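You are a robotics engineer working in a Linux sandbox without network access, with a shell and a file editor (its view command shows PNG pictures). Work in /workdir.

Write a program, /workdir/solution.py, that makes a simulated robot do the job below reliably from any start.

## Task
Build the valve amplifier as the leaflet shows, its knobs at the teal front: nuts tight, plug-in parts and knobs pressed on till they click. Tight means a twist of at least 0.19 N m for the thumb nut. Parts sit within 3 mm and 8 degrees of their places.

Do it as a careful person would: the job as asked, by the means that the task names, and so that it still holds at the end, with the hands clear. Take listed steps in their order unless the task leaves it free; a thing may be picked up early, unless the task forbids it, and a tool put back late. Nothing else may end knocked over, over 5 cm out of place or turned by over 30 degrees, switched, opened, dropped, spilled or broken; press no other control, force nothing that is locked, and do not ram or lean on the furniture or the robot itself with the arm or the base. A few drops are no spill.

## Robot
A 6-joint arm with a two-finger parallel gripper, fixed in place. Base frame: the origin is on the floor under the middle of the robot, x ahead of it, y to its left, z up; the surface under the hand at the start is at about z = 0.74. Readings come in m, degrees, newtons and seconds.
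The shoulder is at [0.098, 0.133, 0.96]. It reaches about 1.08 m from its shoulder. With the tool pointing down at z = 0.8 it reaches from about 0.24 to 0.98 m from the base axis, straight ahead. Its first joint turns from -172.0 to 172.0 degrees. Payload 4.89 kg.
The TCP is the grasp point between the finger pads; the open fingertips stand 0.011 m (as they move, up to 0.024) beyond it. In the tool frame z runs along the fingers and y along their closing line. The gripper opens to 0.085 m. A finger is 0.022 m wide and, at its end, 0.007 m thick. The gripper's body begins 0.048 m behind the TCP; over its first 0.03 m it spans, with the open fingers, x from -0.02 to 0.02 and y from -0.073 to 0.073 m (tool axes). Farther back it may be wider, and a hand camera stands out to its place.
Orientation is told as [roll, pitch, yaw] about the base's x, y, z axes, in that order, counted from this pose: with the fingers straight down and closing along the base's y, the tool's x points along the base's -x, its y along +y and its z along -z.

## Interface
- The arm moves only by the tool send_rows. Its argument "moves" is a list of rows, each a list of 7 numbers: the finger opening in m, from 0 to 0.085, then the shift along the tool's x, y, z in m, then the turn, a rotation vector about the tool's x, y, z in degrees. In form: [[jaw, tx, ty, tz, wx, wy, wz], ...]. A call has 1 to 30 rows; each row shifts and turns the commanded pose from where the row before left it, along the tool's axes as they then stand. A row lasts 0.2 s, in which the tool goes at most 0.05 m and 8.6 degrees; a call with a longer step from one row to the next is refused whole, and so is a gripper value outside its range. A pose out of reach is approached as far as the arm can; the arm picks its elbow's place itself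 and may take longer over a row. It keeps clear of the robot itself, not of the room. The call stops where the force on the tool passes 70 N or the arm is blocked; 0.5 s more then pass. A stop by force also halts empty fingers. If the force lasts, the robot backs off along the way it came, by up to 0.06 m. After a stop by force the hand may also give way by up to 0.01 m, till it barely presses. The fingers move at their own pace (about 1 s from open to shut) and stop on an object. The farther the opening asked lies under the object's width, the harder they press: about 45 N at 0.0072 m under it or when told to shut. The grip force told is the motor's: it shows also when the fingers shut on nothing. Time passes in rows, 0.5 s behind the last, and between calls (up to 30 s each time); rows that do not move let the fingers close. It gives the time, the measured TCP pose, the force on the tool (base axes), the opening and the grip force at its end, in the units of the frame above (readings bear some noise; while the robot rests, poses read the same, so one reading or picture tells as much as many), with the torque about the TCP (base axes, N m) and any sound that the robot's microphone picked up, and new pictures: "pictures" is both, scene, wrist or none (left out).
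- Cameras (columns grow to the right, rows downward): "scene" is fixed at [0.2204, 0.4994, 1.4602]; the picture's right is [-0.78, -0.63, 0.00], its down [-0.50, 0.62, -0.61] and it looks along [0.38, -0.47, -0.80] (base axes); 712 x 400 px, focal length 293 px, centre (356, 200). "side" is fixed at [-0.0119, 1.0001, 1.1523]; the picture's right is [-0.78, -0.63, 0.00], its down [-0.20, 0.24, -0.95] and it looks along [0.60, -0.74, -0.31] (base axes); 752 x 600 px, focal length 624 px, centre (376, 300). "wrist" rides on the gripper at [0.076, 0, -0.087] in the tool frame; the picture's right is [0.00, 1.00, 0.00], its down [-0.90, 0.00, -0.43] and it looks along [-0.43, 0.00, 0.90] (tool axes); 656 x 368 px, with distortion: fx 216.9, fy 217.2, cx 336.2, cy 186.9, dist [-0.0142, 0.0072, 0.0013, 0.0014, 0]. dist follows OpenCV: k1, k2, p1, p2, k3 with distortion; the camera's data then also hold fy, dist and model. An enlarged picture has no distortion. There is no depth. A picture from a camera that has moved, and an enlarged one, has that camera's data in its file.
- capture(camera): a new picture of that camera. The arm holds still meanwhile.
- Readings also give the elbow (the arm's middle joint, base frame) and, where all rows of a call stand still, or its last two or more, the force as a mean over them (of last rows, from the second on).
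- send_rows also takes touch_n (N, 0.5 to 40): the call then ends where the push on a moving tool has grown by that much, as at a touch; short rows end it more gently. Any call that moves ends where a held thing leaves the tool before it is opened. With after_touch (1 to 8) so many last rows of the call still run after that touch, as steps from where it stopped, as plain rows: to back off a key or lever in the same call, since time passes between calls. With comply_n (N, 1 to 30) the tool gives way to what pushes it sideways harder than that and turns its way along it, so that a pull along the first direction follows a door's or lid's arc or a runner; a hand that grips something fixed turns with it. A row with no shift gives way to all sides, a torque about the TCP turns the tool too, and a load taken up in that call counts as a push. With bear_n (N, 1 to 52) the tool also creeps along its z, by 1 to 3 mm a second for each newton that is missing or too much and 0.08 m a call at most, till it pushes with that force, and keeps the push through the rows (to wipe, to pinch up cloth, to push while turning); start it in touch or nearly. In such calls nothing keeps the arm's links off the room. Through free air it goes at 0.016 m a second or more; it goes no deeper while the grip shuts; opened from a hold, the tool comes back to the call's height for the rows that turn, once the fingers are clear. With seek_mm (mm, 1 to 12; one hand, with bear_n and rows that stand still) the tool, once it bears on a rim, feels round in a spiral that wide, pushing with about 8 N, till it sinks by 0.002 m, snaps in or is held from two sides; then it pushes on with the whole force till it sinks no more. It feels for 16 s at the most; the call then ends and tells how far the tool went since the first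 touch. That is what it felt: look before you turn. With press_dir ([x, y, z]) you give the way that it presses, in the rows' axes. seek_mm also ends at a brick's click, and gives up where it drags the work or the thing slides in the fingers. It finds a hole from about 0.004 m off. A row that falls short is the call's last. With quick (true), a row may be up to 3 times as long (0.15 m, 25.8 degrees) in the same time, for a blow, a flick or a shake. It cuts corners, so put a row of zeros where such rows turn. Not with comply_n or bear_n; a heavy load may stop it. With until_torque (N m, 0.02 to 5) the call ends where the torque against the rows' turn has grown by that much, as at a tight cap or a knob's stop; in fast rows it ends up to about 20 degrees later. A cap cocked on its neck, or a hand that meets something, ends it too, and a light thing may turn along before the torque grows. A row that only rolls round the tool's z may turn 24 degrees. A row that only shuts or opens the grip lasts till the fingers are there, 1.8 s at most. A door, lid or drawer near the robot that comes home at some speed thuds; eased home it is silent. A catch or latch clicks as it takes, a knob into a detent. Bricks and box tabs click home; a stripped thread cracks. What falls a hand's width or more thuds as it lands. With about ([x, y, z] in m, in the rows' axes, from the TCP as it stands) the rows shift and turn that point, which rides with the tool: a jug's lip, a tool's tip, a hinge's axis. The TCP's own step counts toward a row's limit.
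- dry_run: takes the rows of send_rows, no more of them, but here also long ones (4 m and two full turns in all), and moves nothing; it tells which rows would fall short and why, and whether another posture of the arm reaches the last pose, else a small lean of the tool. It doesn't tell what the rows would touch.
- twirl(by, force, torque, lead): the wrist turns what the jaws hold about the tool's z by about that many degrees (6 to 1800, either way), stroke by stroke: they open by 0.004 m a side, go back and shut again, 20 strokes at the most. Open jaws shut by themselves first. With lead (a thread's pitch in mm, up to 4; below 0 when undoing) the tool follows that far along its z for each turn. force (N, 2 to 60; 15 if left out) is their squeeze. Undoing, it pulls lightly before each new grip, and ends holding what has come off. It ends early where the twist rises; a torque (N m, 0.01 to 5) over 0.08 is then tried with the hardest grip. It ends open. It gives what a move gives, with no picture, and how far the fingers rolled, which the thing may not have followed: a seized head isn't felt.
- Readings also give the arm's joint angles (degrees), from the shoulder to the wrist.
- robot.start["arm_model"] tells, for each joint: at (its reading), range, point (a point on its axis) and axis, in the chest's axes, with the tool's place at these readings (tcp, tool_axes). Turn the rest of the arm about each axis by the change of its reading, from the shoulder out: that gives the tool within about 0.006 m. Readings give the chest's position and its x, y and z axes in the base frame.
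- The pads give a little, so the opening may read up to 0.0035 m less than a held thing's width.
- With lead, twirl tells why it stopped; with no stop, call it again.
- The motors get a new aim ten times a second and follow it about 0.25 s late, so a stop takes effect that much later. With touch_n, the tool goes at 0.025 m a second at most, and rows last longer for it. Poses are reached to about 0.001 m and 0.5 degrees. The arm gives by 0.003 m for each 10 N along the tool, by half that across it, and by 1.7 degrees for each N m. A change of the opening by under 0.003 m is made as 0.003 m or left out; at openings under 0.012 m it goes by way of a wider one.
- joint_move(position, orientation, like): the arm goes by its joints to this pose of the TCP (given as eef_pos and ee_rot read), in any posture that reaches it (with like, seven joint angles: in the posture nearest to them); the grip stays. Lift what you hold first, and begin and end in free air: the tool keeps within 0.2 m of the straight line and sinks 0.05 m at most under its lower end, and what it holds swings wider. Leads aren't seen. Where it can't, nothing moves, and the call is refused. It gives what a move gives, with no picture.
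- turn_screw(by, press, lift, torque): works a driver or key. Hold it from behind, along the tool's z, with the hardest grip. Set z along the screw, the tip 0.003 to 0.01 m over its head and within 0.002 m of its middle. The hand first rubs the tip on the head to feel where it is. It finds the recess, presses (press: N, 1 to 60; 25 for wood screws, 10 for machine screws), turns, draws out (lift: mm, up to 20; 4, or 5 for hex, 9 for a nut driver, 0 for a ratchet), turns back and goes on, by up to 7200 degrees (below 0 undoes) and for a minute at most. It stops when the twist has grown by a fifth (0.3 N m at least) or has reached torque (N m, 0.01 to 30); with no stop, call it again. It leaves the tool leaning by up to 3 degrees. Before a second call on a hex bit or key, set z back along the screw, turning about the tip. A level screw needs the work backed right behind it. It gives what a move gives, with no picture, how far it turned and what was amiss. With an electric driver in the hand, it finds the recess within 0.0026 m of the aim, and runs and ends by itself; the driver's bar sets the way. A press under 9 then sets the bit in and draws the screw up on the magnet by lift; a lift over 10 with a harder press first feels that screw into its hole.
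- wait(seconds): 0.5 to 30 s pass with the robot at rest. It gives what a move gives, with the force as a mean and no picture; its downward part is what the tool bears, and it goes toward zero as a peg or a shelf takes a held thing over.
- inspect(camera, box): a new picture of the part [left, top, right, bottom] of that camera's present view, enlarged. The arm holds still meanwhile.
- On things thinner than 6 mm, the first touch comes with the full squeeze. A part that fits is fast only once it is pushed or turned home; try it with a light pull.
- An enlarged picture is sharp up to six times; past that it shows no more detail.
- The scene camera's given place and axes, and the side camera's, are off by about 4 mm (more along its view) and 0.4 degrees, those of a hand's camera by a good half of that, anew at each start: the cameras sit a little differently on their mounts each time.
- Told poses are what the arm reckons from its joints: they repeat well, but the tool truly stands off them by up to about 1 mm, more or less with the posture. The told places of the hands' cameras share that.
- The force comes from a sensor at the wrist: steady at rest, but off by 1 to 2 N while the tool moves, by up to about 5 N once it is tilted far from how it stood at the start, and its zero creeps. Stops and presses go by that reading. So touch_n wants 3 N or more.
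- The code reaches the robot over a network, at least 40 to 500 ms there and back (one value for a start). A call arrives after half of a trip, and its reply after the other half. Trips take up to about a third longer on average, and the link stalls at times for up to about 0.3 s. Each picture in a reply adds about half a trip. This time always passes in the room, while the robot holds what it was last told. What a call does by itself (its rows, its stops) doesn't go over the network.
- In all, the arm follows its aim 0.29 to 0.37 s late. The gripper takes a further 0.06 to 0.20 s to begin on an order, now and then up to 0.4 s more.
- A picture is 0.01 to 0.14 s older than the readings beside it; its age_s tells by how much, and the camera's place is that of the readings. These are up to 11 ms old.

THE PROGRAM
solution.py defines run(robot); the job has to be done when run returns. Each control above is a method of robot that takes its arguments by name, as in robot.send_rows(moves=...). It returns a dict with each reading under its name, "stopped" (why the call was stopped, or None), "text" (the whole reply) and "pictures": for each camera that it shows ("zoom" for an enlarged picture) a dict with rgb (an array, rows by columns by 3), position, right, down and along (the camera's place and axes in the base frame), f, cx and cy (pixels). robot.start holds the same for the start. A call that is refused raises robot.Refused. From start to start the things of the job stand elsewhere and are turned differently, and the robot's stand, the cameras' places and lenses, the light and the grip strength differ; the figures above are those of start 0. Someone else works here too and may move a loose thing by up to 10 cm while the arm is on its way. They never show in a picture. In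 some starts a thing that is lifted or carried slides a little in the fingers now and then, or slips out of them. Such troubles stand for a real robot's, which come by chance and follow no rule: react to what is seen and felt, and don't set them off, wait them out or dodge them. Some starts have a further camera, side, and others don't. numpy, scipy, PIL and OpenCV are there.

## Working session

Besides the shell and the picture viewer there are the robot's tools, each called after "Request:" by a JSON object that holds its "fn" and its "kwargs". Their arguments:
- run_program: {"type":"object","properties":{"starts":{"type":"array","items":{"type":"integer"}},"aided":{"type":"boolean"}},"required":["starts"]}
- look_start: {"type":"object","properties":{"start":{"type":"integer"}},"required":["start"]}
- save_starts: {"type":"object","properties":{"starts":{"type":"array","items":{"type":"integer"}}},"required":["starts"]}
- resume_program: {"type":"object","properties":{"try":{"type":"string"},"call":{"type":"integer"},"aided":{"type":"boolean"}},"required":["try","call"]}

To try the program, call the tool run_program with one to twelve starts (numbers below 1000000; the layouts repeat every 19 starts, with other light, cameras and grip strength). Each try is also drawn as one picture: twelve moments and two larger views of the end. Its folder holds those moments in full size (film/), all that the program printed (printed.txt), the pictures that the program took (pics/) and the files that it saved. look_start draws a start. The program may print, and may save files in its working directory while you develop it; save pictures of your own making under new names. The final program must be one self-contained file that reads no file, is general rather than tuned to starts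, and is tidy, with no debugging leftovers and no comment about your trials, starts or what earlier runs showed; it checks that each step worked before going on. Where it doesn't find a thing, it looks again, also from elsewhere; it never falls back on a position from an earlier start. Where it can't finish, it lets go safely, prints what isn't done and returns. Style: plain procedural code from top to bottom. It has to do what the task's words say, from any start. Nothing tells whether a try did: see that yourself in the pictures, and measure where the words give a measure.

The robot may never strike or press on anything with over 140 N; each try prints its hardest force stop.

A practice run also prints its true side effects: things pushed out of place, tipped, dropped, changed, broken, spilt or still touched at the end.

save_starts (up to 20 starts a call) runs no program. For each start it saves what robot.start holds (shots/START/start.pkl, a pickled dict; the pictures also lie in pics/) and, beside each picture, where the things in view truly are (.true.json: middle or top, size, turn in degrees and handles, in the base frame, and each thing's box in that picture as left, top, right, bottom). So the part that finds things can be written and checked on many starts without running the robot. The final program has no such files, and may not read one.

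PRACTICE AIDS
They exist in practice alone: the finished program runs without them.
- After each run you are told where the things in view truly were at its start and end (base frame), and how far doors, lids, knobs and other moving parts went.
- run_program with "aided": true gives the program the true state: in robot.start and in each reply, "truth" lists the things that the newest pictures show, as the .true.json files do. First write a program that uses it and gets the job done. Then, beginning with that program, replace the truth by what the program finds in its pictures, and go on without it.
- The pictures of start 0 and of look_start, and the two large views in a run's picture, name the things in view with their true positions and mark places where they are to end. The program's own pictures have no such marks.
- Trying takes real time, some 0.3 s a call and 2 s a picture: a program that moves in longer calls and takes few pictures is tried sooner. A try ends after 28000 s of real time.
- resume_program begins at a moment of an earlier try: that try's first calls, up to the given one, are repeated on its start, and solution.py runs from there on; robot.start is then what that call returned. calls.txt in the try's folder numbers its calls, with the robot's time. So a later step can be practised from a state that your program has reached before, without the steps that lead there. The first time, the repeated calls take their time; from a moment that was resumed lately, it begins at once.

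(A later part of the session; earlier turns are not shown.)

View /workdir/runs/003_start6/pics/001_zoom.png

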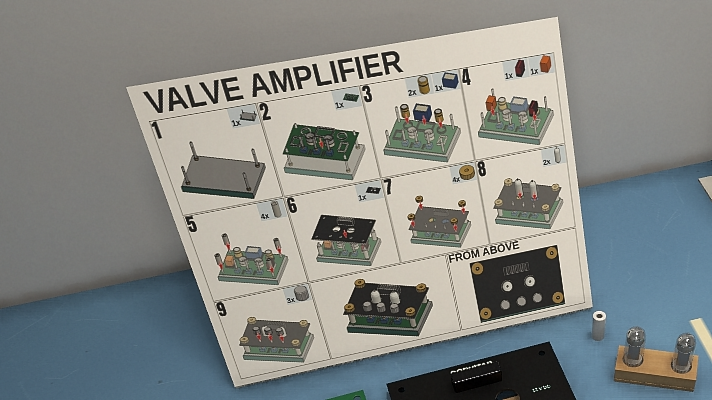

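View /workdir/runs/003_start6/pics/002_wrist.png

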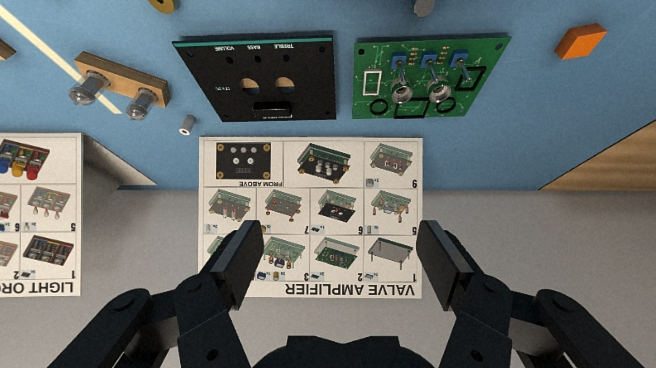

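View /workdir/runs/003_start6/pics/003_zoom.png

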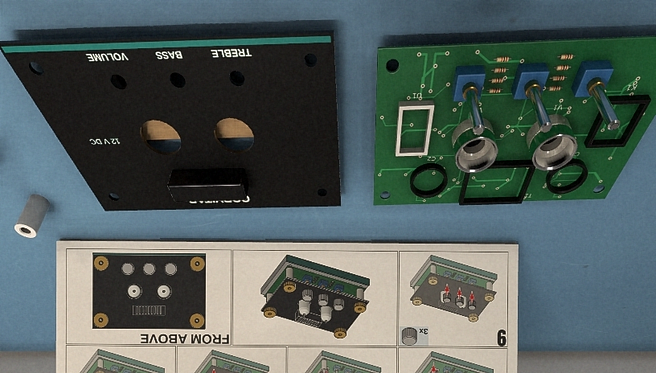

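View /workdir/runs/003_start6/film.png

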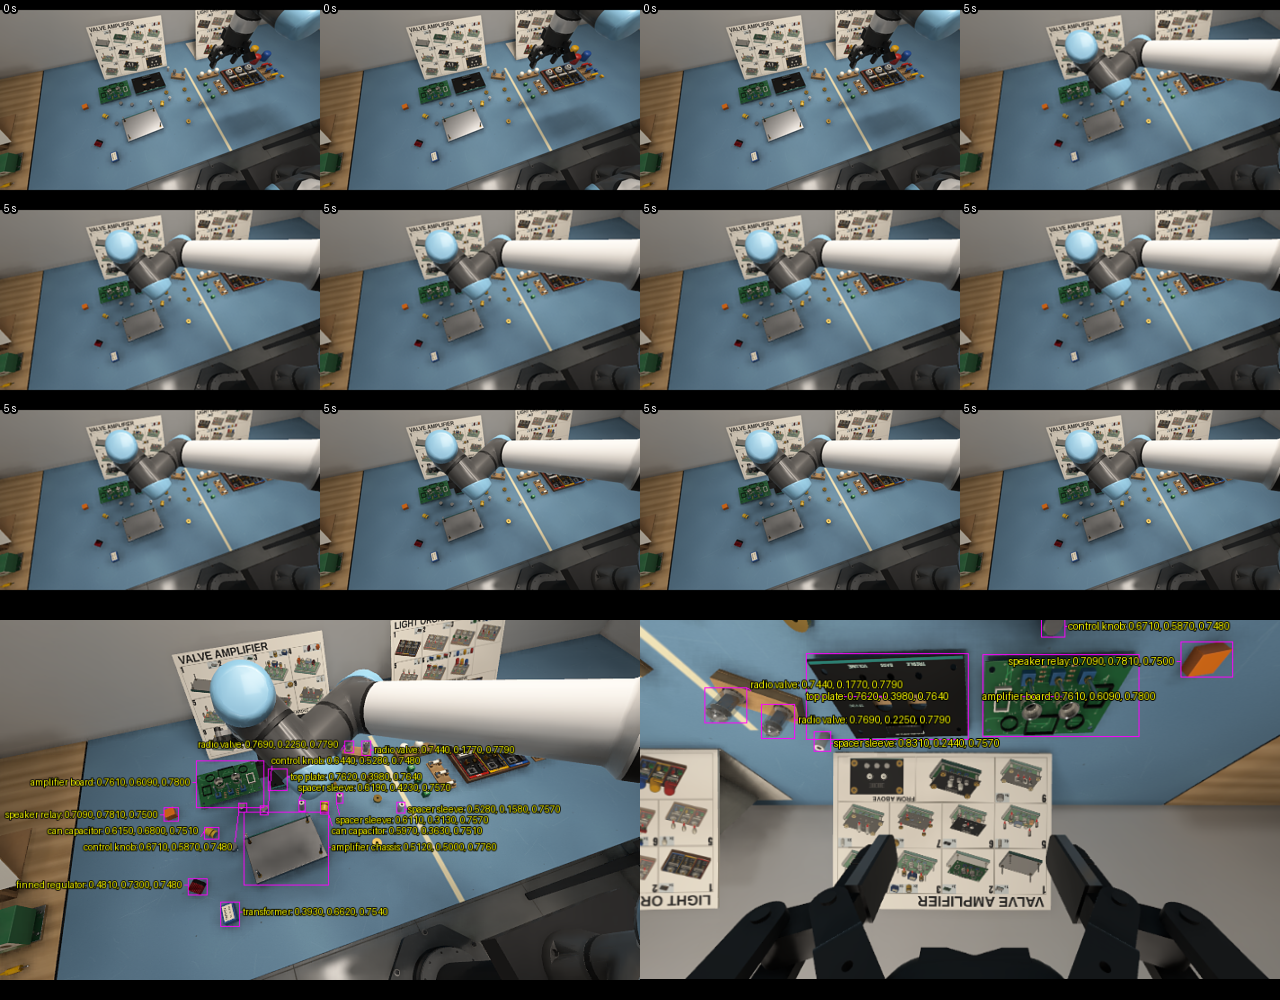

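```bash
cd /workdir; mkdir -p dev; cat > dev/lib0.py <<'EOF'
import numpy as np, os, sys, cv2, pickle
from scipy.spatial.transform import Rotation as Rot
R0=np.diag([-1.,1,-1])
def rot(rpy): return Rot.from_euler('xyz',rpy,degrees=True).as_matrix()@R0
def go(robot,st,p,R,jaw=0.085,pictures=None,step=0.045,**kw):
    p0=np.array(st['eef_pos']);Rs=rot(st['ee_rot'])
    rv=Rot.from_matrix(Rs.T@R).as_rotvec(degrees=True)
    d=np.array(p)-p0
    n=int(max(1,np.ceil(np.linalg.norm(d)/step),np.ceil(np.linalg.norm(rv)/8)))
    rows=[];Rc=Rs
    for i in range(n):
        rows.append([jaw,*(Rc.T@d/n),*(rv/n)])
        Rc=Rc@Rot.from_rotvec(rv/n,degrees=True).as_matrix()
    for i in range(0,n,30):
        if pictures: kw['pictures']=pictures
        st=robot.send_rows(moves=[[float(x) for x in r] for r in rows[i:i+30]],**kw)
    return st
def proj(c,P):
    P=np.atleast_2d(P)-c['position']
    z=P@c['along']; x=P@c['right']/z; y=P@c['down']/z
    if 'dist' in c:
        k1,k2,p1,p2,k3=c['dist']; r2=x*x+y*y; s=1+k1*r2+k2*r2*r2
        x,y=x*s+2*p1*x*y+p2*(r2+2*x*x), y*s+p1*(r2+2*y*y)+2*p2*x*y
    return np.c_[c['cx']+c['f']*x,c['cy']+c.get('fy',c['f'])*y]
def zoom_at(robot,cam,P,halfw,name='wrist'):
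    u,v=proj(cam,P)[0]
    d=(np.array(P)-cam['position'])@cam['along']
    H,W=cam['rgb'].shape[:2]
    hw=halfw*cam['f']/d; hh=hw*H/W
    return robot.inspect(camera=name,box=[int(max(0,u-hw)),int(max(0,v-hh)),int(min(W,u+hw)),int(min(H,v+hh))])
EOF
cat > solution.py <<'EOF'
import sys; sys.path.insert(0,'/workdir/dev')
from lib0 import *
import time
def run(robot):
    st=robot.start
    st=go(robot,st,[0.72,0.5,0.99],rot([0,-50,0]),pictures='wrist'); print(st['text'])
    for box in ([200,60,330,130],[320,60,450,130],[200,110,330,180],[320,110,450,180],[200,160,330,230],[320,160,450,230]):
        t=time.time()
        r=robot.inspect(camera='wrist',box=box); print(r['text'],time.time()-t)
EOF
```

```text
(no output)
```

Request:
{"fn": "run_program", "kwargs": {"starts": [6]}}

```text
start 6: the program ran to its end; ended at 5 s after 7 calls; force stops 0; side effects: none; picture: runs/004_start6/film.png
truly, at the start (base frame, m): amplifier chassis middle [0.512, 0.5, 0.776], turned 94.0 degrees; amplifier board middle [0.761, 0.609, 0.78], turned -88.0 degrees; top plate middle [0.762, 0.398, 0.764], turned -89.0 degrees; spacer sleeve middle [0.619, 0.423, 0.757], turned -167.0 degrees; spacer sleeve middle [0.528, 0.158, 0.757], turned 176.0 degrees; spacer sleeve middle [0.611, 0.313, 0.757], turned 53.0 degrees; spacer sleeve middle [0.831, 0.244, 0.757], turned -96.0 degrees; transformer middle [0.393, 0.662, 0.754], turned 4.0 degrees; speaker relay middle [0.709, 0.781, 0.75], turned -169.0 degrees; finned regulator middle [0.481, 0.73, 0.748], turned 144.0 degrees; can capacitor middle [0.597, 0.363, 0.751], turned 156.0 degrees; can capacitor middle [0.615, 0.68, 0.751], turned 45.0 degrees; radio valve middle [0.769, 0.225, 0.779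], turned -117.0 degrees; radio valve middle [0.744, 0.177, 0.779], turned -117.0 degrees; control knob middle [0.671, 0.587, 0.748], turned -62.0 degrees; control knob middle [0.644, 0.528, 0.748], turned -63.0 degrees
truly, at the end (base frame, m): amplifier chassis middle [0.512, 0.5, 0.776], turned 94.0 degrees; amplifier board middle [0.761, 0.609, 0.78], turned -88.0 degrees; top plate middle [0.762, 0.398, 0.764], turned -89.0 degrees; spacer sleeve middle [0.619, 0.423, 0.757], turned -167.0 degrees; spacer sleeve middle [0.528, 0.158, 0.757], turned 176.0 degrees; spacer sleeve middle [0.611, 0.313, 0.757], turned 53.0 degrees; spacer sleeve middle [0.831, 0.244, 0.757], turned -96.0 degrees; transformer middle [0.393, 0.662, 0.754], turned 4.0 degrees; speaker relay middle [0.709, 0.781, 0.75], turned -169.0 degrees; finned regulator middle [0.481, 0.73, 0.748], turned 144.0 degrees; can capacitor middle [0.597, 0.363, 0.751], turned 156.0 degrees; can capacitor middle [0.615, 0.68, 0.751], turned 45.0 degrees; radio valve middle [0.769, 0.225, 0.779], turned -117.0 degrees; radio valve middle [0.744, 0.177, 0.779], turned -117.0 degrees; control knob middle [0.671, 0.587, 0.748], turned -62.0 degrees; control knob middle [0.644, 0.528, 0.748], turned -63.0 degrees
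clock: 2.9
eef_pos: [0.7197, 0.5, 0.9899]
ee_rot: [-0.1, -49.6, 0.0]
contact_force: [0.6, 1.7, 2.8]
ft_torque: [-0.14, 0.27, -0.17]
width: 0.0851
grip_force: 0.1
joint angles: [35.3, 39.9, 0.0, 82.2, 165.9, 116.2, 24.6]
elbow: [0.2791, 0.1629, 1.286]
joints allow a turn about the tool's z of: [150.0, -200.0]
chest position: [-0.0001, -0.0, 0.9601]
chest axes: [[1.0, 0.0001, 0.0], [-0.0001, 1.0, 0.0], [0.0, 0.0, 1.0]]
4.99 times; it has an f, cx and cy of its own 0.8521490097045898
5.02 times; it has an f, cx and cy of its own 0.77433180809021
5.00 times; it has an f, cx and cy of its own 0.7402832508087158
5.03 times; it has an f, cx and cy of its own 0.7350049018859863
5.01 times; it has an f, cx and cy of its own 0.7530786991119385
5.04 times; it has an f, cx and cy of its own 0.6901164054870605
```

```bash
cd /workdir; cat > dev/mont.py <<'EOF'
import sys,cv2,numpy as np,glob
# usage: mont.py out cols rot180 files...
out,cols,r=sys.argv[1],int(sys.argv[2]),int(sys.argv[3])
ims=[]
for f in sys.argv[4:]:
    im=cv2.imread(f)
    if r: im=im[::-1,::-1].copy()
    cv2.putText(im,f.split('/')[-1][:-4],(3,14),0,0.5,(0,255,255),1)
    ims.append(im)
H=max(i.shape[0] for i in ims);W=max(i.shape[1] for i in ims)
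ims=[cv2.copyMakeBorder(i,0,H-i.shape[0],0,W-i.shape[1],0) for i in ims]
while len(ims)%cols: ims.append(ims[0]*0)
cv2.imwrite(out,np.vstack([np.hstack(ims[k:k+cols]) for k in range(0,len(ims),cols)]))
EOF
p=runs/004_start6/pics; python3 dev/mont.py /tmp/a.png 2 1 $p/007_zoom.png $p/006_zoom.png $p/005_zoom.png $p/004_zoom.png $p/003_zoom.png $p/002_zoom.png $p/001_wrist.png
```

```text
(no output)
```

View /tmp/a.png

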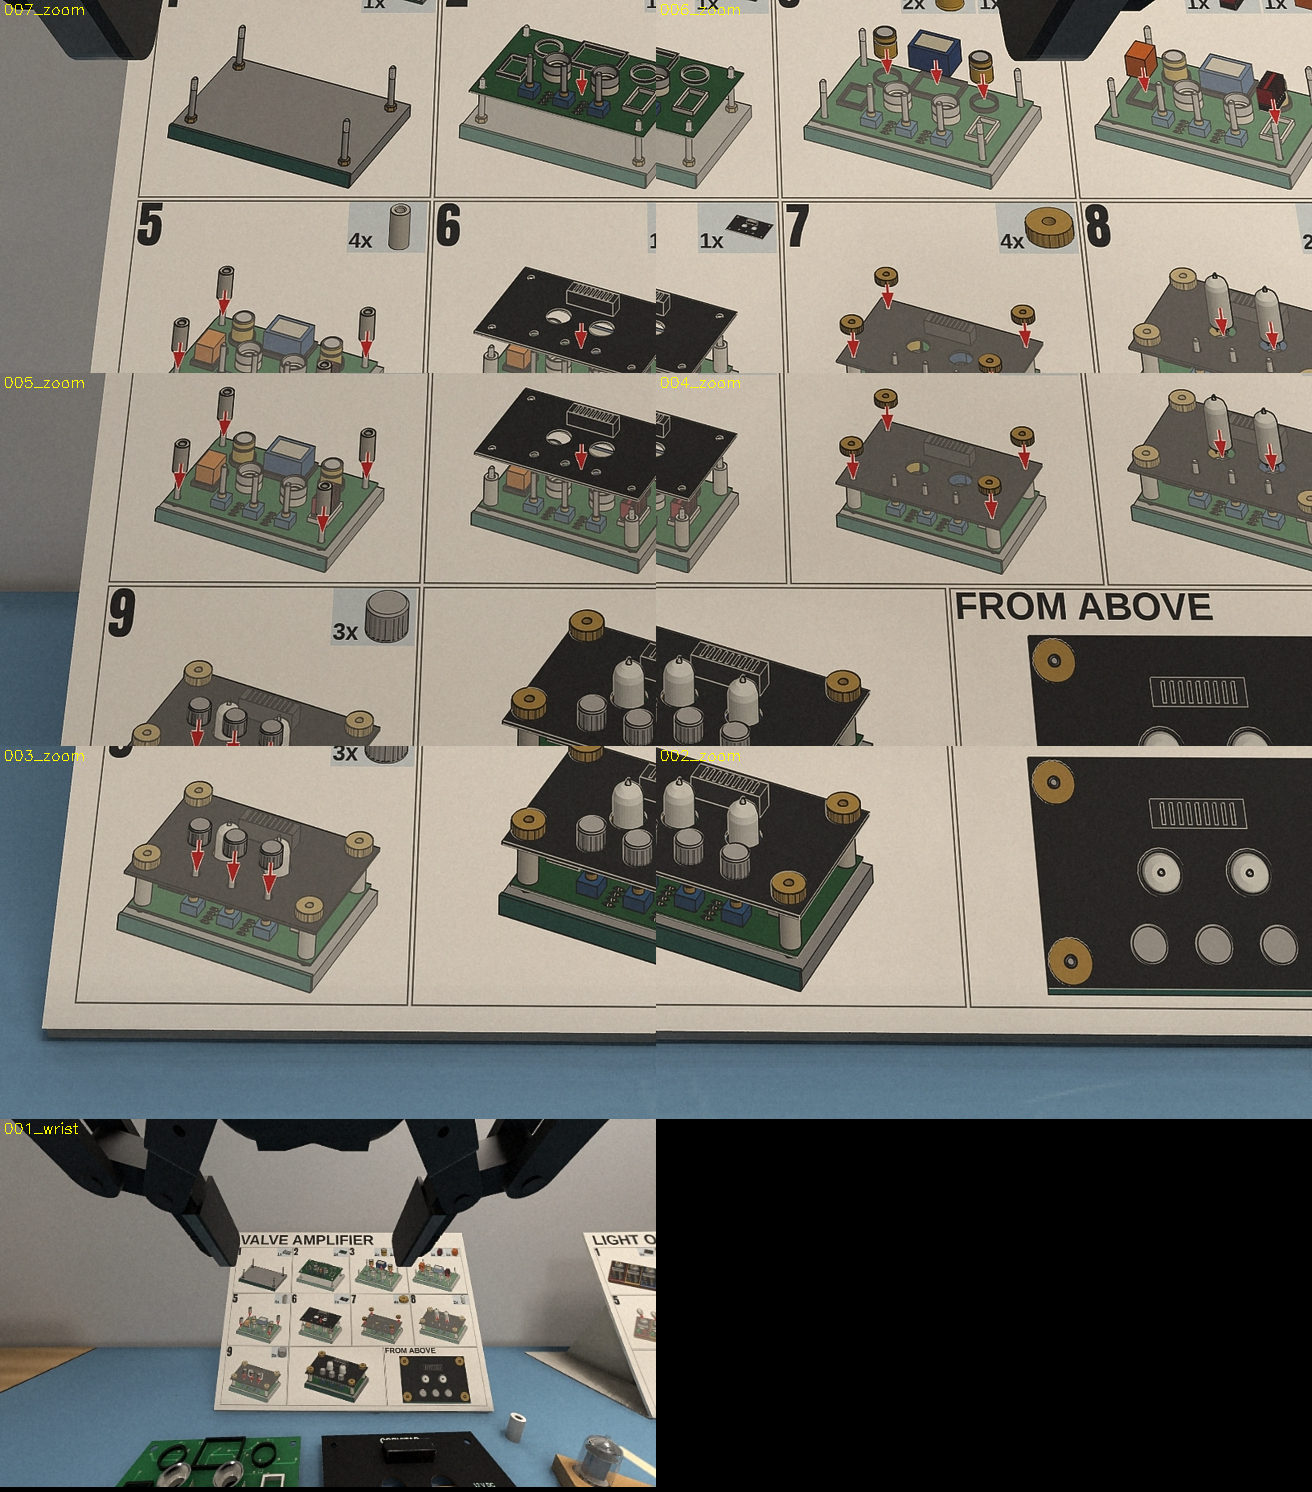

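```bash
cd /workdir; cat > solution.py <<'EOF'
import sys; sys.path.insert(0,'/workdir/dev')
from lib0 import *
import time
CAM=np.array([0.076,0,-0.087])
def view(robot,st,P,yaw,pitch,dist,halfw):
    R=rot([0,pitch,yaw])
    a=R@np.array([-0.2,0,0.98])
    c=np.array(P)-a*dist
    st=go(robot,st,c-R@CAM,R,pictures='wrist')
    zoom_at(robot,st['pictures']['wrist'],P,halfw)
    return st
def run(robot):
    st=robot.start
    T={'chassis':([0.512,0.5,0.77],0.18),'board':([0.761,0.609,0.77],0.13),'plate':([0.762,0.398,0.76],0.13),'valves':([0.756,0.2,0.78],0.08),
     'cap':([0.597,0.363,0.751],0.05),'cap2':([0.615,0.68,0.751],0.05),'relay':([0.709,0.781,0.75],0.05),'reg':([0.481,0.73,0.748],0.05),'trafo':([0.393,0.662,0.754],0.05),'knob':([0.657,0.555,0.748],0.07),'sleeve':([0.611,0.313,0.757],0.08)}
    for k,(P,hw) in T.items():
        for yaw,pitch in ((0,12),(-60,-25),(100,-25)):
            st=view(robot,st,P,yaw,pitch,0.24,hw)
            print(k,yaw,pitch,st['eef_pos'],st['ee_rot'],st['stopped'])
EOF
```

```text
(no output)
```

Request:
{"fn": "run_program", "kwargs": {"starts": [6]}}

```text
start 6: the program ran to its end; ended at 135 s after 66 calls; force stops 0; side effects: none; picture: runs/005_start6/film.png
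truly, at the start (base frame, m): amplifier chassis middle [0.512, 0.5, 0.776], turned 94.0 degrees; amplifier board middle [0.761, 0.609, 0.78], turned -88.0 degrees; top plate middle [0.762, 0.398, 0.764], turned -89.0 degrees; spacer sleeve middle [0.619, 0.423, 0.757], turned -167.0 degrees; spacer sleeve middle [0.528, 0.158, 0.757], turned 176.0 degrees; spacer sleeve middle [0.611, 0.313, 0.757], turned 53.0 degrees; spacer sleeve middle [0.831, 0.244, 0.757], turned -96.0 degrees; transformer middle [0.393, 0.662, 0.754], turned 4.0 degrees; speaker relay middle [0.709, 0.781, 0.75], turned -169.0 degrees; finned regulator middle [0.481, 0.73, 0.748], turned 144.0 degrees; can capacitor middle [0.597, 0.363, 0.751], turned 156.0 degrees; can capacitor middle [0.615, 0.68, 0.751], turned 45.0 degrees; radio valve middle [0.769, 0.225, 0.779], turned -117.0 degrees; radio valve middle [0.744, 0.177, 0.779], turned -117.0 degrees; control knob middle [0.671, 0.587, 0.748], turned -62.0 degrees; control knob middle [0.644, 0.528, 0.748], turned -63.0 degrees
truly, at the end (base frame, m): amplifier chassis middle [0.512, 0.5, 0.776], turned 94.0 degrees; amplifier board middle [0.761, 0.609, 0.78], turned -88.0 degrees; top plate middle [0.762, 0.398, 0.764], turned -89.0 degrees; spacer sleeve middle [0.619, 0.423, 0.757], turned -167.0 degrees; spacer sleeve middle [0.528, 0.158, 0.757], turned 176.0 degrees; spacer sleeve middle [0.611, 0.313, 0.757], turned 53.0 degrees; spacer sleeve middle [0.831, 0.244, 0.757], turned -96.0 degrees; transformer middle [0.393, 0.662, 0.754], turned 4.0 degrees; speaker relay middle [0.709, 0.781, 0.75], turned -169.0 degrees; finned regulator middle [0.481, 0.73, 0.748], turned 144.0 degrees; can capacitor middle [0.597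, 0.363, 0.751], turned 156.0 degrees; can capacitor middle [0.615, 0.68, 0.751], turned 45.0 degrees; radio valve middle [0.769, 0.225, 0.779], turned -117.0 degrees; radio valve middle [0.744, 0.177, 0.779], turned -117.0 degrees; control knob middle [0.671, 0.587, 0.748], turned -62.0 degrees; control knob middle [0.644, 0.528, 0.748], turned -63.0 degrees
chassis 0 12 [0.5703, 0.4997, 0.9088] [-0.1, 11.7, 0.1] None
chassis -60 -25 [0.4942, 0.5319, 0.9174] [-0.1, -24.8, -60.2] None
chassis 100 -25 [0.519, 0.4634, 0.9158] [-0.1, -24.7, 100.1] None
board 0 12 [0.7454, 0.5734, 0.9095] [6.4, 3.8, 24.3] None
board -60 -25 [0.7429, 0.609, 0.9133] [-2.5, -10.4, -20.8] None
board 100 -25 [0.7678, 0.572, 0.9162] [-0.1, -24.6, 100.0] None
plate 0 12 [0.8189, 0.3979, 0.8991] [0.3, 11.7, 0.0] None
plate -60 -25 [0.7442, 0.4304, 0.9068] [-0.2, -25.0, -60.0] None
plate 100 -25 [0.768, 0.3614, 0.9057] [0.1, -25.0, 99.9] None
valves 0 12 [0.8156, 0.2, 0.9191] [0.0, 12.0, 0.1] None
valves -60 -25 [0.7368, 0.2324, 0.9265] [0.1, -25.0, -59.9] None
valves 100 -25 [0.7625, 0.1632, 0.9257] [0.5, -25.2, 99.6] None
cap 0 12 [0.6552, 0.3631, 0.8894] [0.0, 11.9, 0.2] None
cap -60 -25 [0.5785, 0.3951, 0.8967] [0.0, -25.0, -60.0] None
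cap 100 -25 [0.6037, 0.3268, 0.898] [-0.2, -24.9, 100.0] None
cap2 0 12 [0.6651, 0.6437, 0.89] [3.3, 8.9, 10.3] None
cap2 -60 -25 [0.6124, 0.6949, 0.8958] [-3.0, -17.1, -42.7] None
cap2 100 -25 [0.6216, 0.6425, 0.8964] [0.4, -24.9, 100.0] None
relay 0 12 [0.6855, 0.7045, 0.8934] [8.8, -8.8, 54.3] None
relay -60 -25 [0.6859, 0.7248, 0.8939] [4.7, -10.3, 31.7] None
relay 100 -25 [0.706, 0.7375, 0.8959] [3.1, -21.9, 80.3] None
reg 0 12 [0.5388, 0.7301, 0.8864] [-0.1, 11.9, -0.3] None
reg -60 -25 [0.4701, 0.7567, 0.8933] [-1.8, -21.1, -52.6] None
reg 100 -25 [0.4881, 0.6927, 0.8939] [0.2, -25.0, 100.1] None
trafo 0 12 [0.4509, 0.6622, 0.8931] [0.2, 12.1, -0.2] None
trafo -60 -25 [0.374, 0.6937, 0.9006] [0.3, -24.9, -59.9] None
trafo 100 -25 [0.3993, 0.6254, 0.9] [0.4, -24.9, 99.7] None
knob 0 12 [0.7158, 0.5557, 0.8877] [0.2, 11.9, 0.2] None
knob -60 -25 [0.6382, 0.5874, 0.8947] [0.0, -25.2, -60.3] None
knob 100 -25 [0.6635, 0.5183, 0.8942] [-0.1, -25.0, 100.2] None
sleeve 0 12 [0.6686, 0.3134, 0.8958] [-0.1, 12.0, -0.1] None
sleeve -60 -25 [0.5928, 0.3448, 0.9038] [0.0, -24.7, -60.0] None
sleeve 100 -25 [0.6173, 0.2765, 0.9033] [0.0, -24.7, 99.9] None
```

```bash
cd /workdir; p=runs/005_start6/pics; z=($(ls $p/*zoom.png)); python3 dev/mont.py /tmp/a.png 3 0 ${z[@]:0:12}; python3 dev/mont.py /tmp/b.png 3 0 ${z[@]:12:12};  python3 dev/mont.py /tmp/c.png 3 0 ${z[@]:24:9}
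```

```text
(no output)
```

View /tmp/a.png

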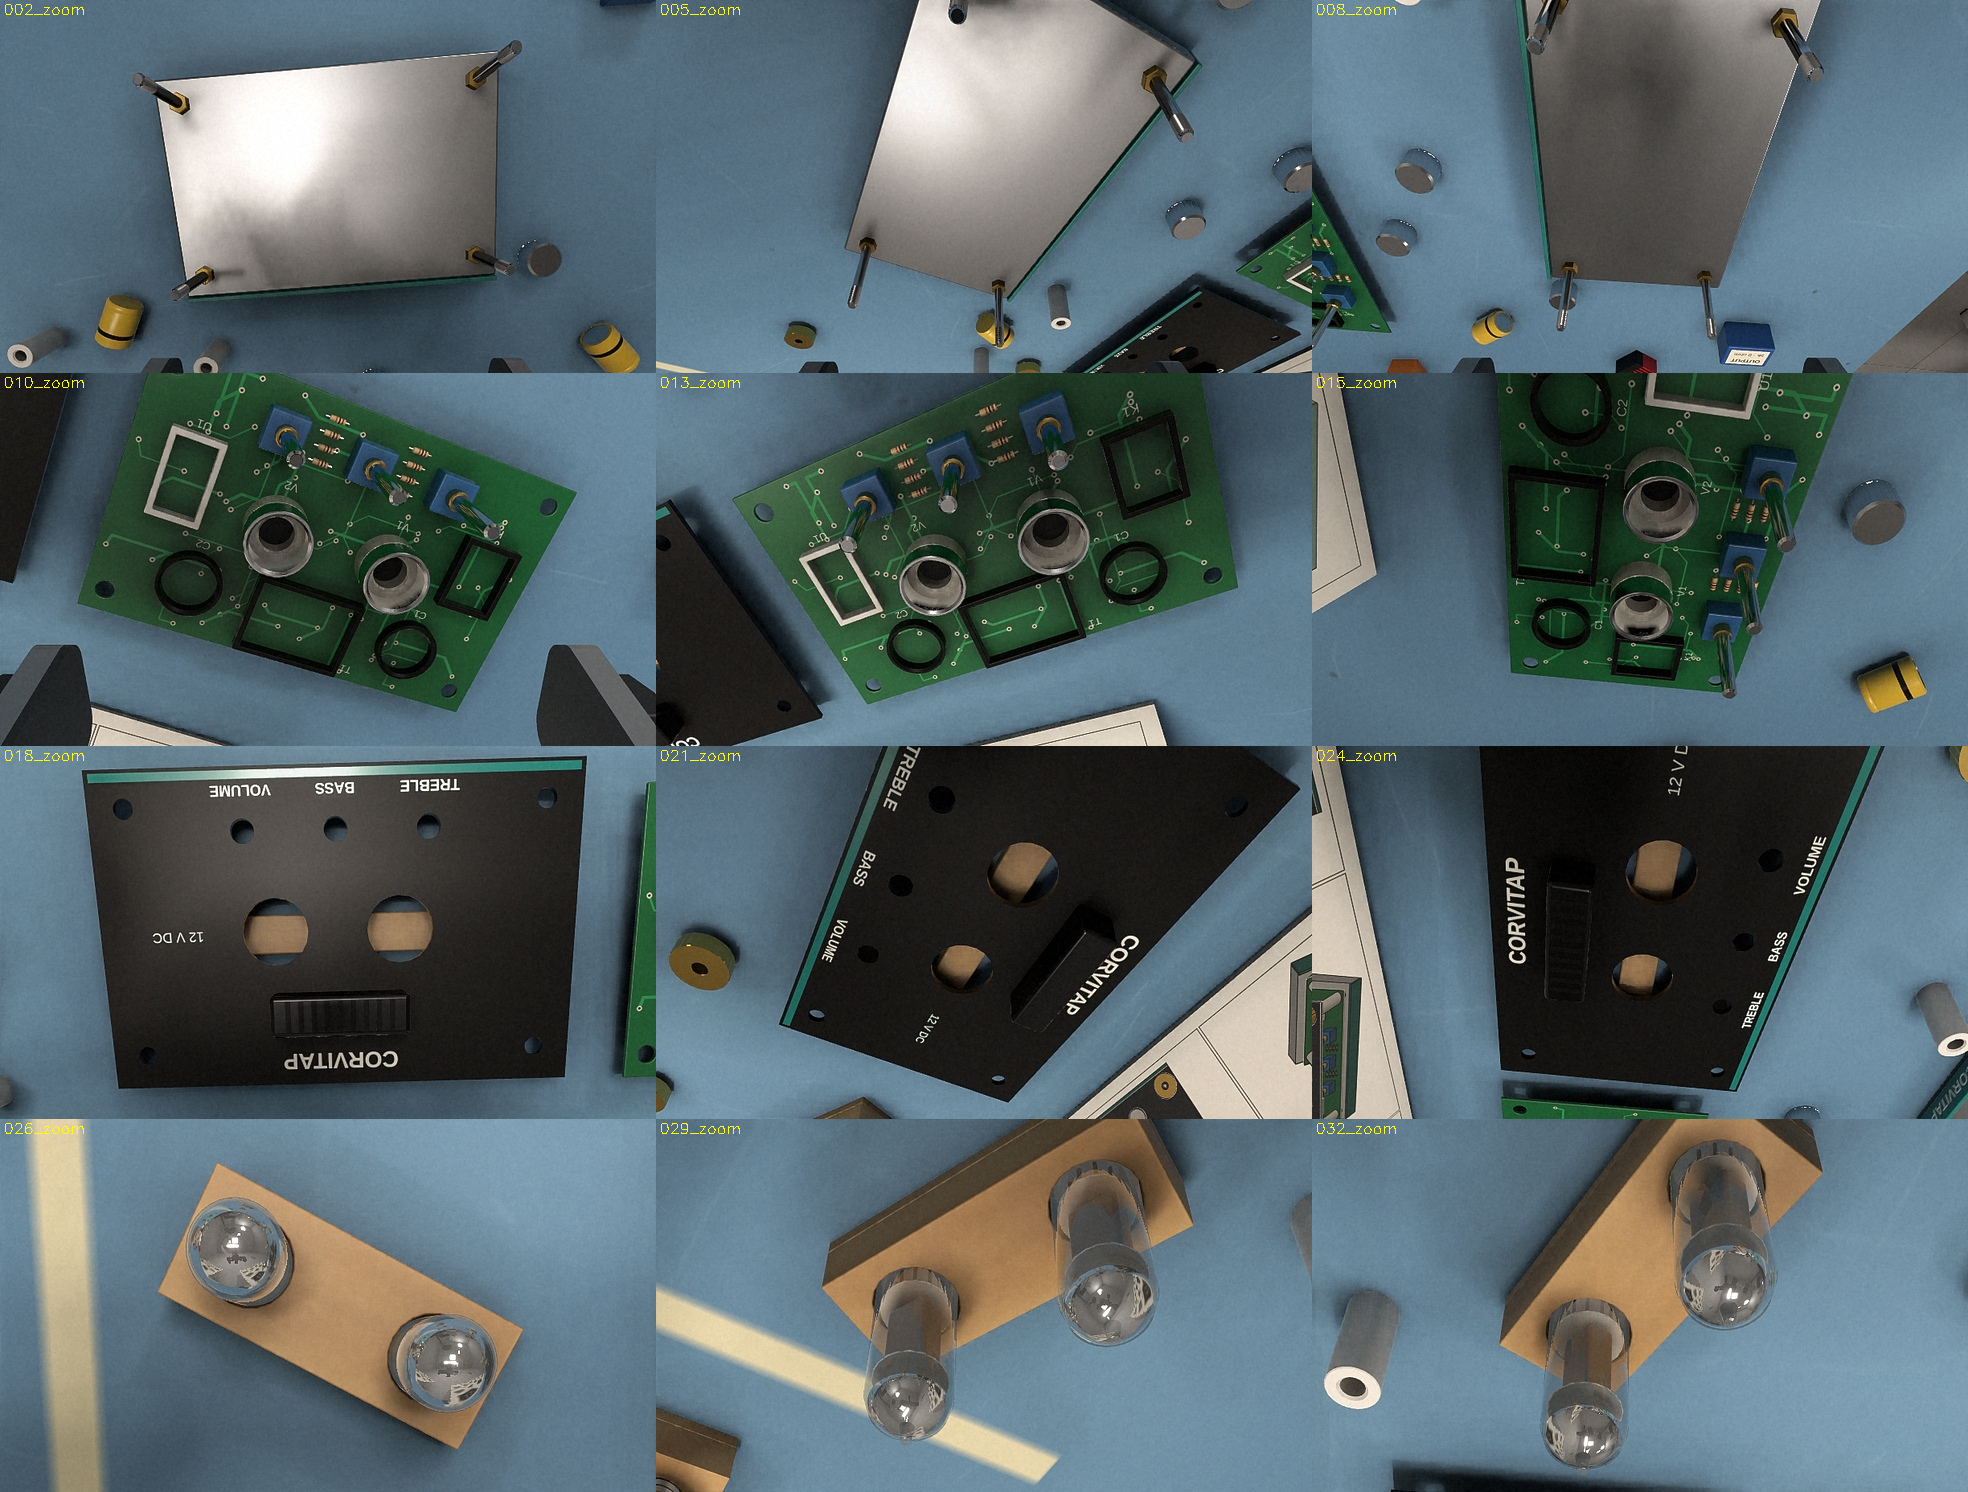

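View /tmp/b.png

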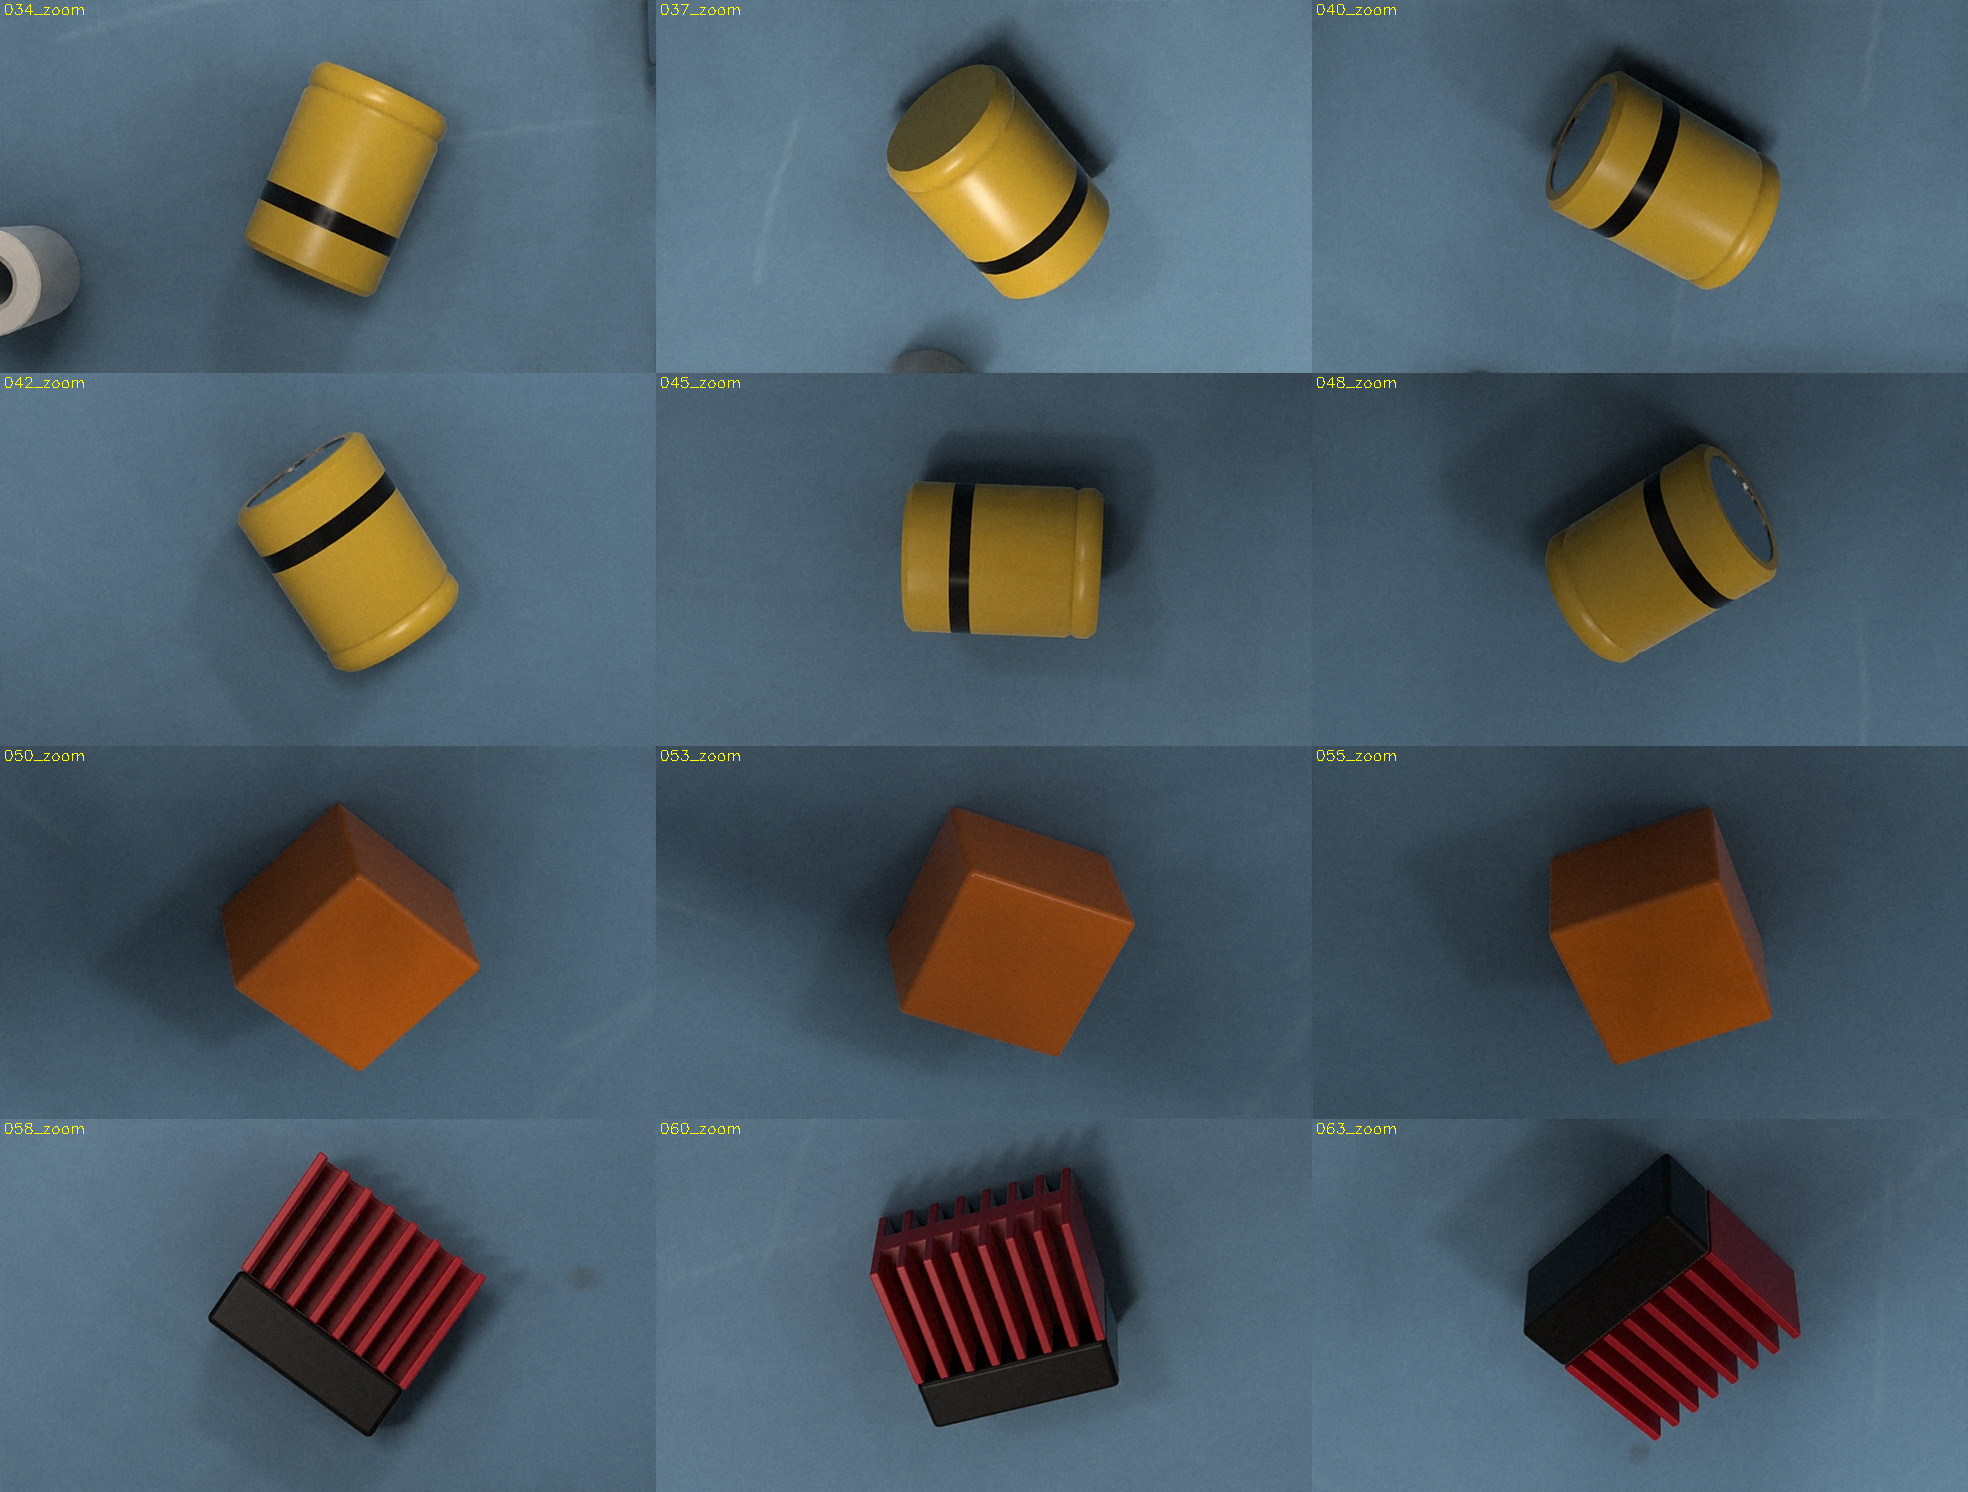

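View /tmp/c.png

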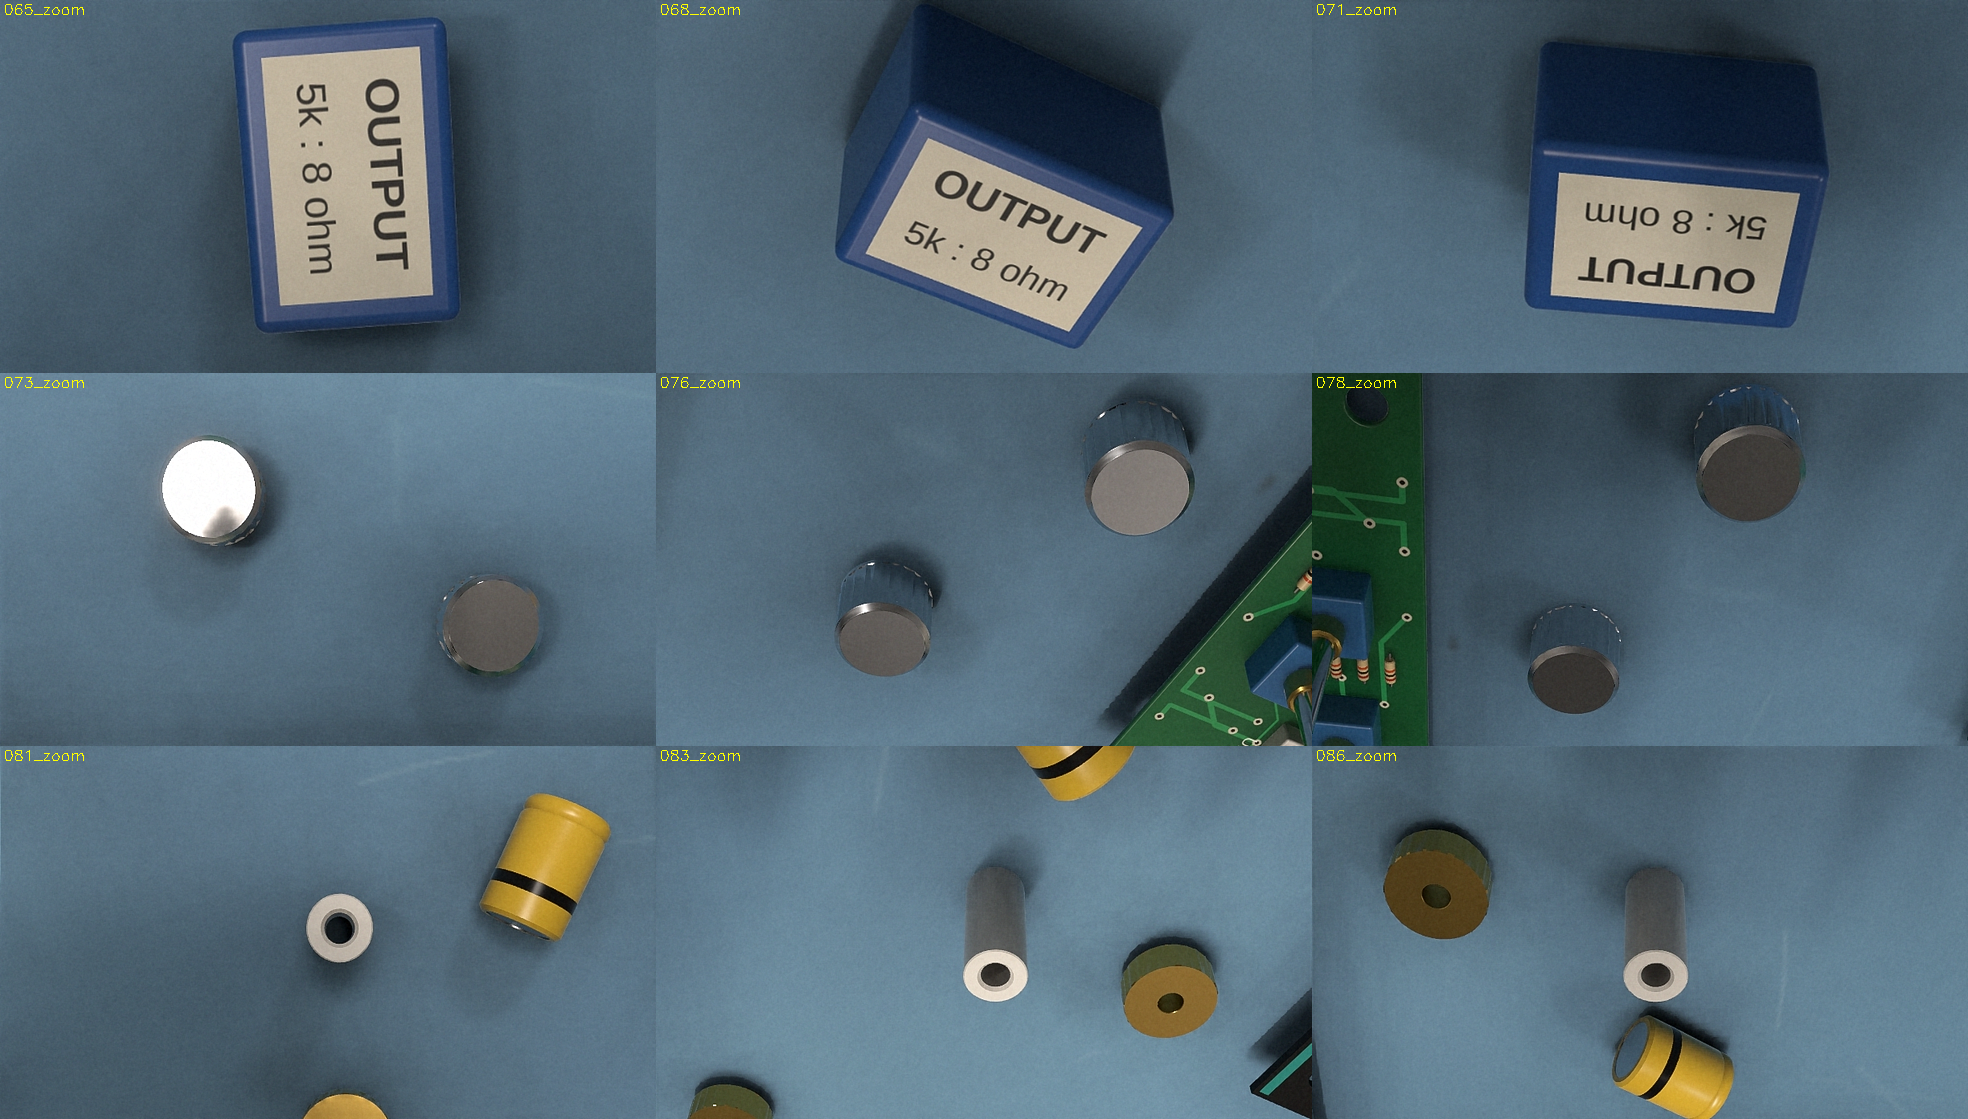

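```bash
cd /workdir; python3 -c "
import json,glob,numpy as np
for i in range(19):
    th={}
    for f in glob.glob(f'shots/{i}/pics/*.true.json'):
        for t in json.load(open(f))['things']:
            th[(t['name'],tuple(t['centre']))]=t
    print(i,[(k[0].split()[-1],round(float(np.hypot(k[1][0]-.06,k[1][1])),3)) for k in sorted(th) if np.hypot(k[1][0]-.06,k[1][1])>0.86 or np.hypot(k[1][0]-.06,k[1][1])<0.4 or 'chassis' in k[0]])
"; grep -E "relay|regul|capac|transf|knob|sleeve" /tmp/tr.txt | sed -E 's/^ +([a-z ]+) \[.*\] \[.*\] [-0-9.]+ ([0-9]+) (.*)/\1 \2 \3/' | sort | uniq -c
cat > solution.py <<'EOF'
import sys; sys.path.insert(0,'/workdir/dev')
from lib0 import *
import time
CAM=np.array([0.076,0,-0.087])
def run(robot):
    st=robot.start
    side=st['pictures']['side']
    P=side['position']+0.62*np.array([side['along'][0],side['along'][1],0])/np.hypot(*side['along'][:2])+[0,0,-0.1]
    yaw=np.degrees(np.arctan2(side['along'][1],side['along'][0]))
    for y,jaw in ((yaw-180,0.085),(yaw-180,0.05),(yaw-180,0.025),(yaw-180,0.0),(yaw-90,0.025)):
        st=go(robot,st,P,rot([0,0,y]),jaw=jaw)
        st=robot.send_rows(moves=[[jaw,0,0,0,0,0,0]]*6,pictures='wrist')
        print(st['eef_pos'],st['ee_rot'],st['width'])
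        zoom_at(robot,side,P+[0,0,0.055],0.125,'side')
    print(st['text'])
    print(robot.dry_run(moves=[[0.05,-0.7,0,0,0,0,0]]))
EOF
```

```text
0 [('board', 0.945), ('chassis', 0.637), ('capacitor', 0.878), ('sleeve', 0.399)]
1 [('board', 1.052), ('chassis', 0.685), ('knob', 0.893), ('regulator', 0.918), ('sleeve', 0.882), ('sleeve', 0.866), ('plate', 0.874), ('transformer', 1.004)]
2 [('chassis', 0.583)]
3 [('chassis', 0.565), ('capacitor', 0.319), ('valve', 0.898)]
4 [('chassis', 0.63)]
5 [('chassis', 0.509), ('transformer', 0.885)]
6 [('board', 0.929), ('chassis', 0.674), ('capacitor', 0.878), ('relay', 1.015)]
7 [('board', 0.96), ('chassis', 0.455)]
8 [('chassis', 0.575)]
9 [('board', 0.963), ('chassis', 0.684), ('knob', 0.861), ('knob', 0.865), ('regulator', 1.024), ('transformer', 0.939)]
10 [('board', 1.033), ('chassis', 0.772), ('capacitor', 0.906), ('capacitor', 0.938), ('knob', 0.865), ('plate', 0.923)]
11 [('chassis', 0.622), ('sleeve', 0.934)]
12 [('board', 0.885), ('chassis', 0.631), ('regulator', 0.928)]
13 [('board', 0.998), ('chassis', 0.705), ('sleeve', 0.864), ('transformer', 0.934)]
14 [('board', 1.0), ('chassis', 0.707), ('capacitor', 0.885), ('regulator', 0.984), ('plate', 0.897)]
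15 [('board', 0.977), ('chassis', 0.677), ('knob', 0.878), ('relay', 0.903)]
16 [('chassis', 0.533), ('capacitor', 0.93), ('sleeve', 0.324)]
17 [('board', 0.913), ('chassis', 0.643)]
18 [('board', 0.885), ('chassis', 0.616), ('capacitor', 0.966)]
     38 can capacitor 90 [0.74, 0.762] 
     38 control knob 0 [0.74, 0.756] 
     19 finned regulator 90 [0.74, 0.756] 
     76 spacer sleeve 0 [0.74, 0.774] 
     19 speaker relay 90 [0.74, 0.76] 
     19 transformer 0 [0.74, 0.768] 
```

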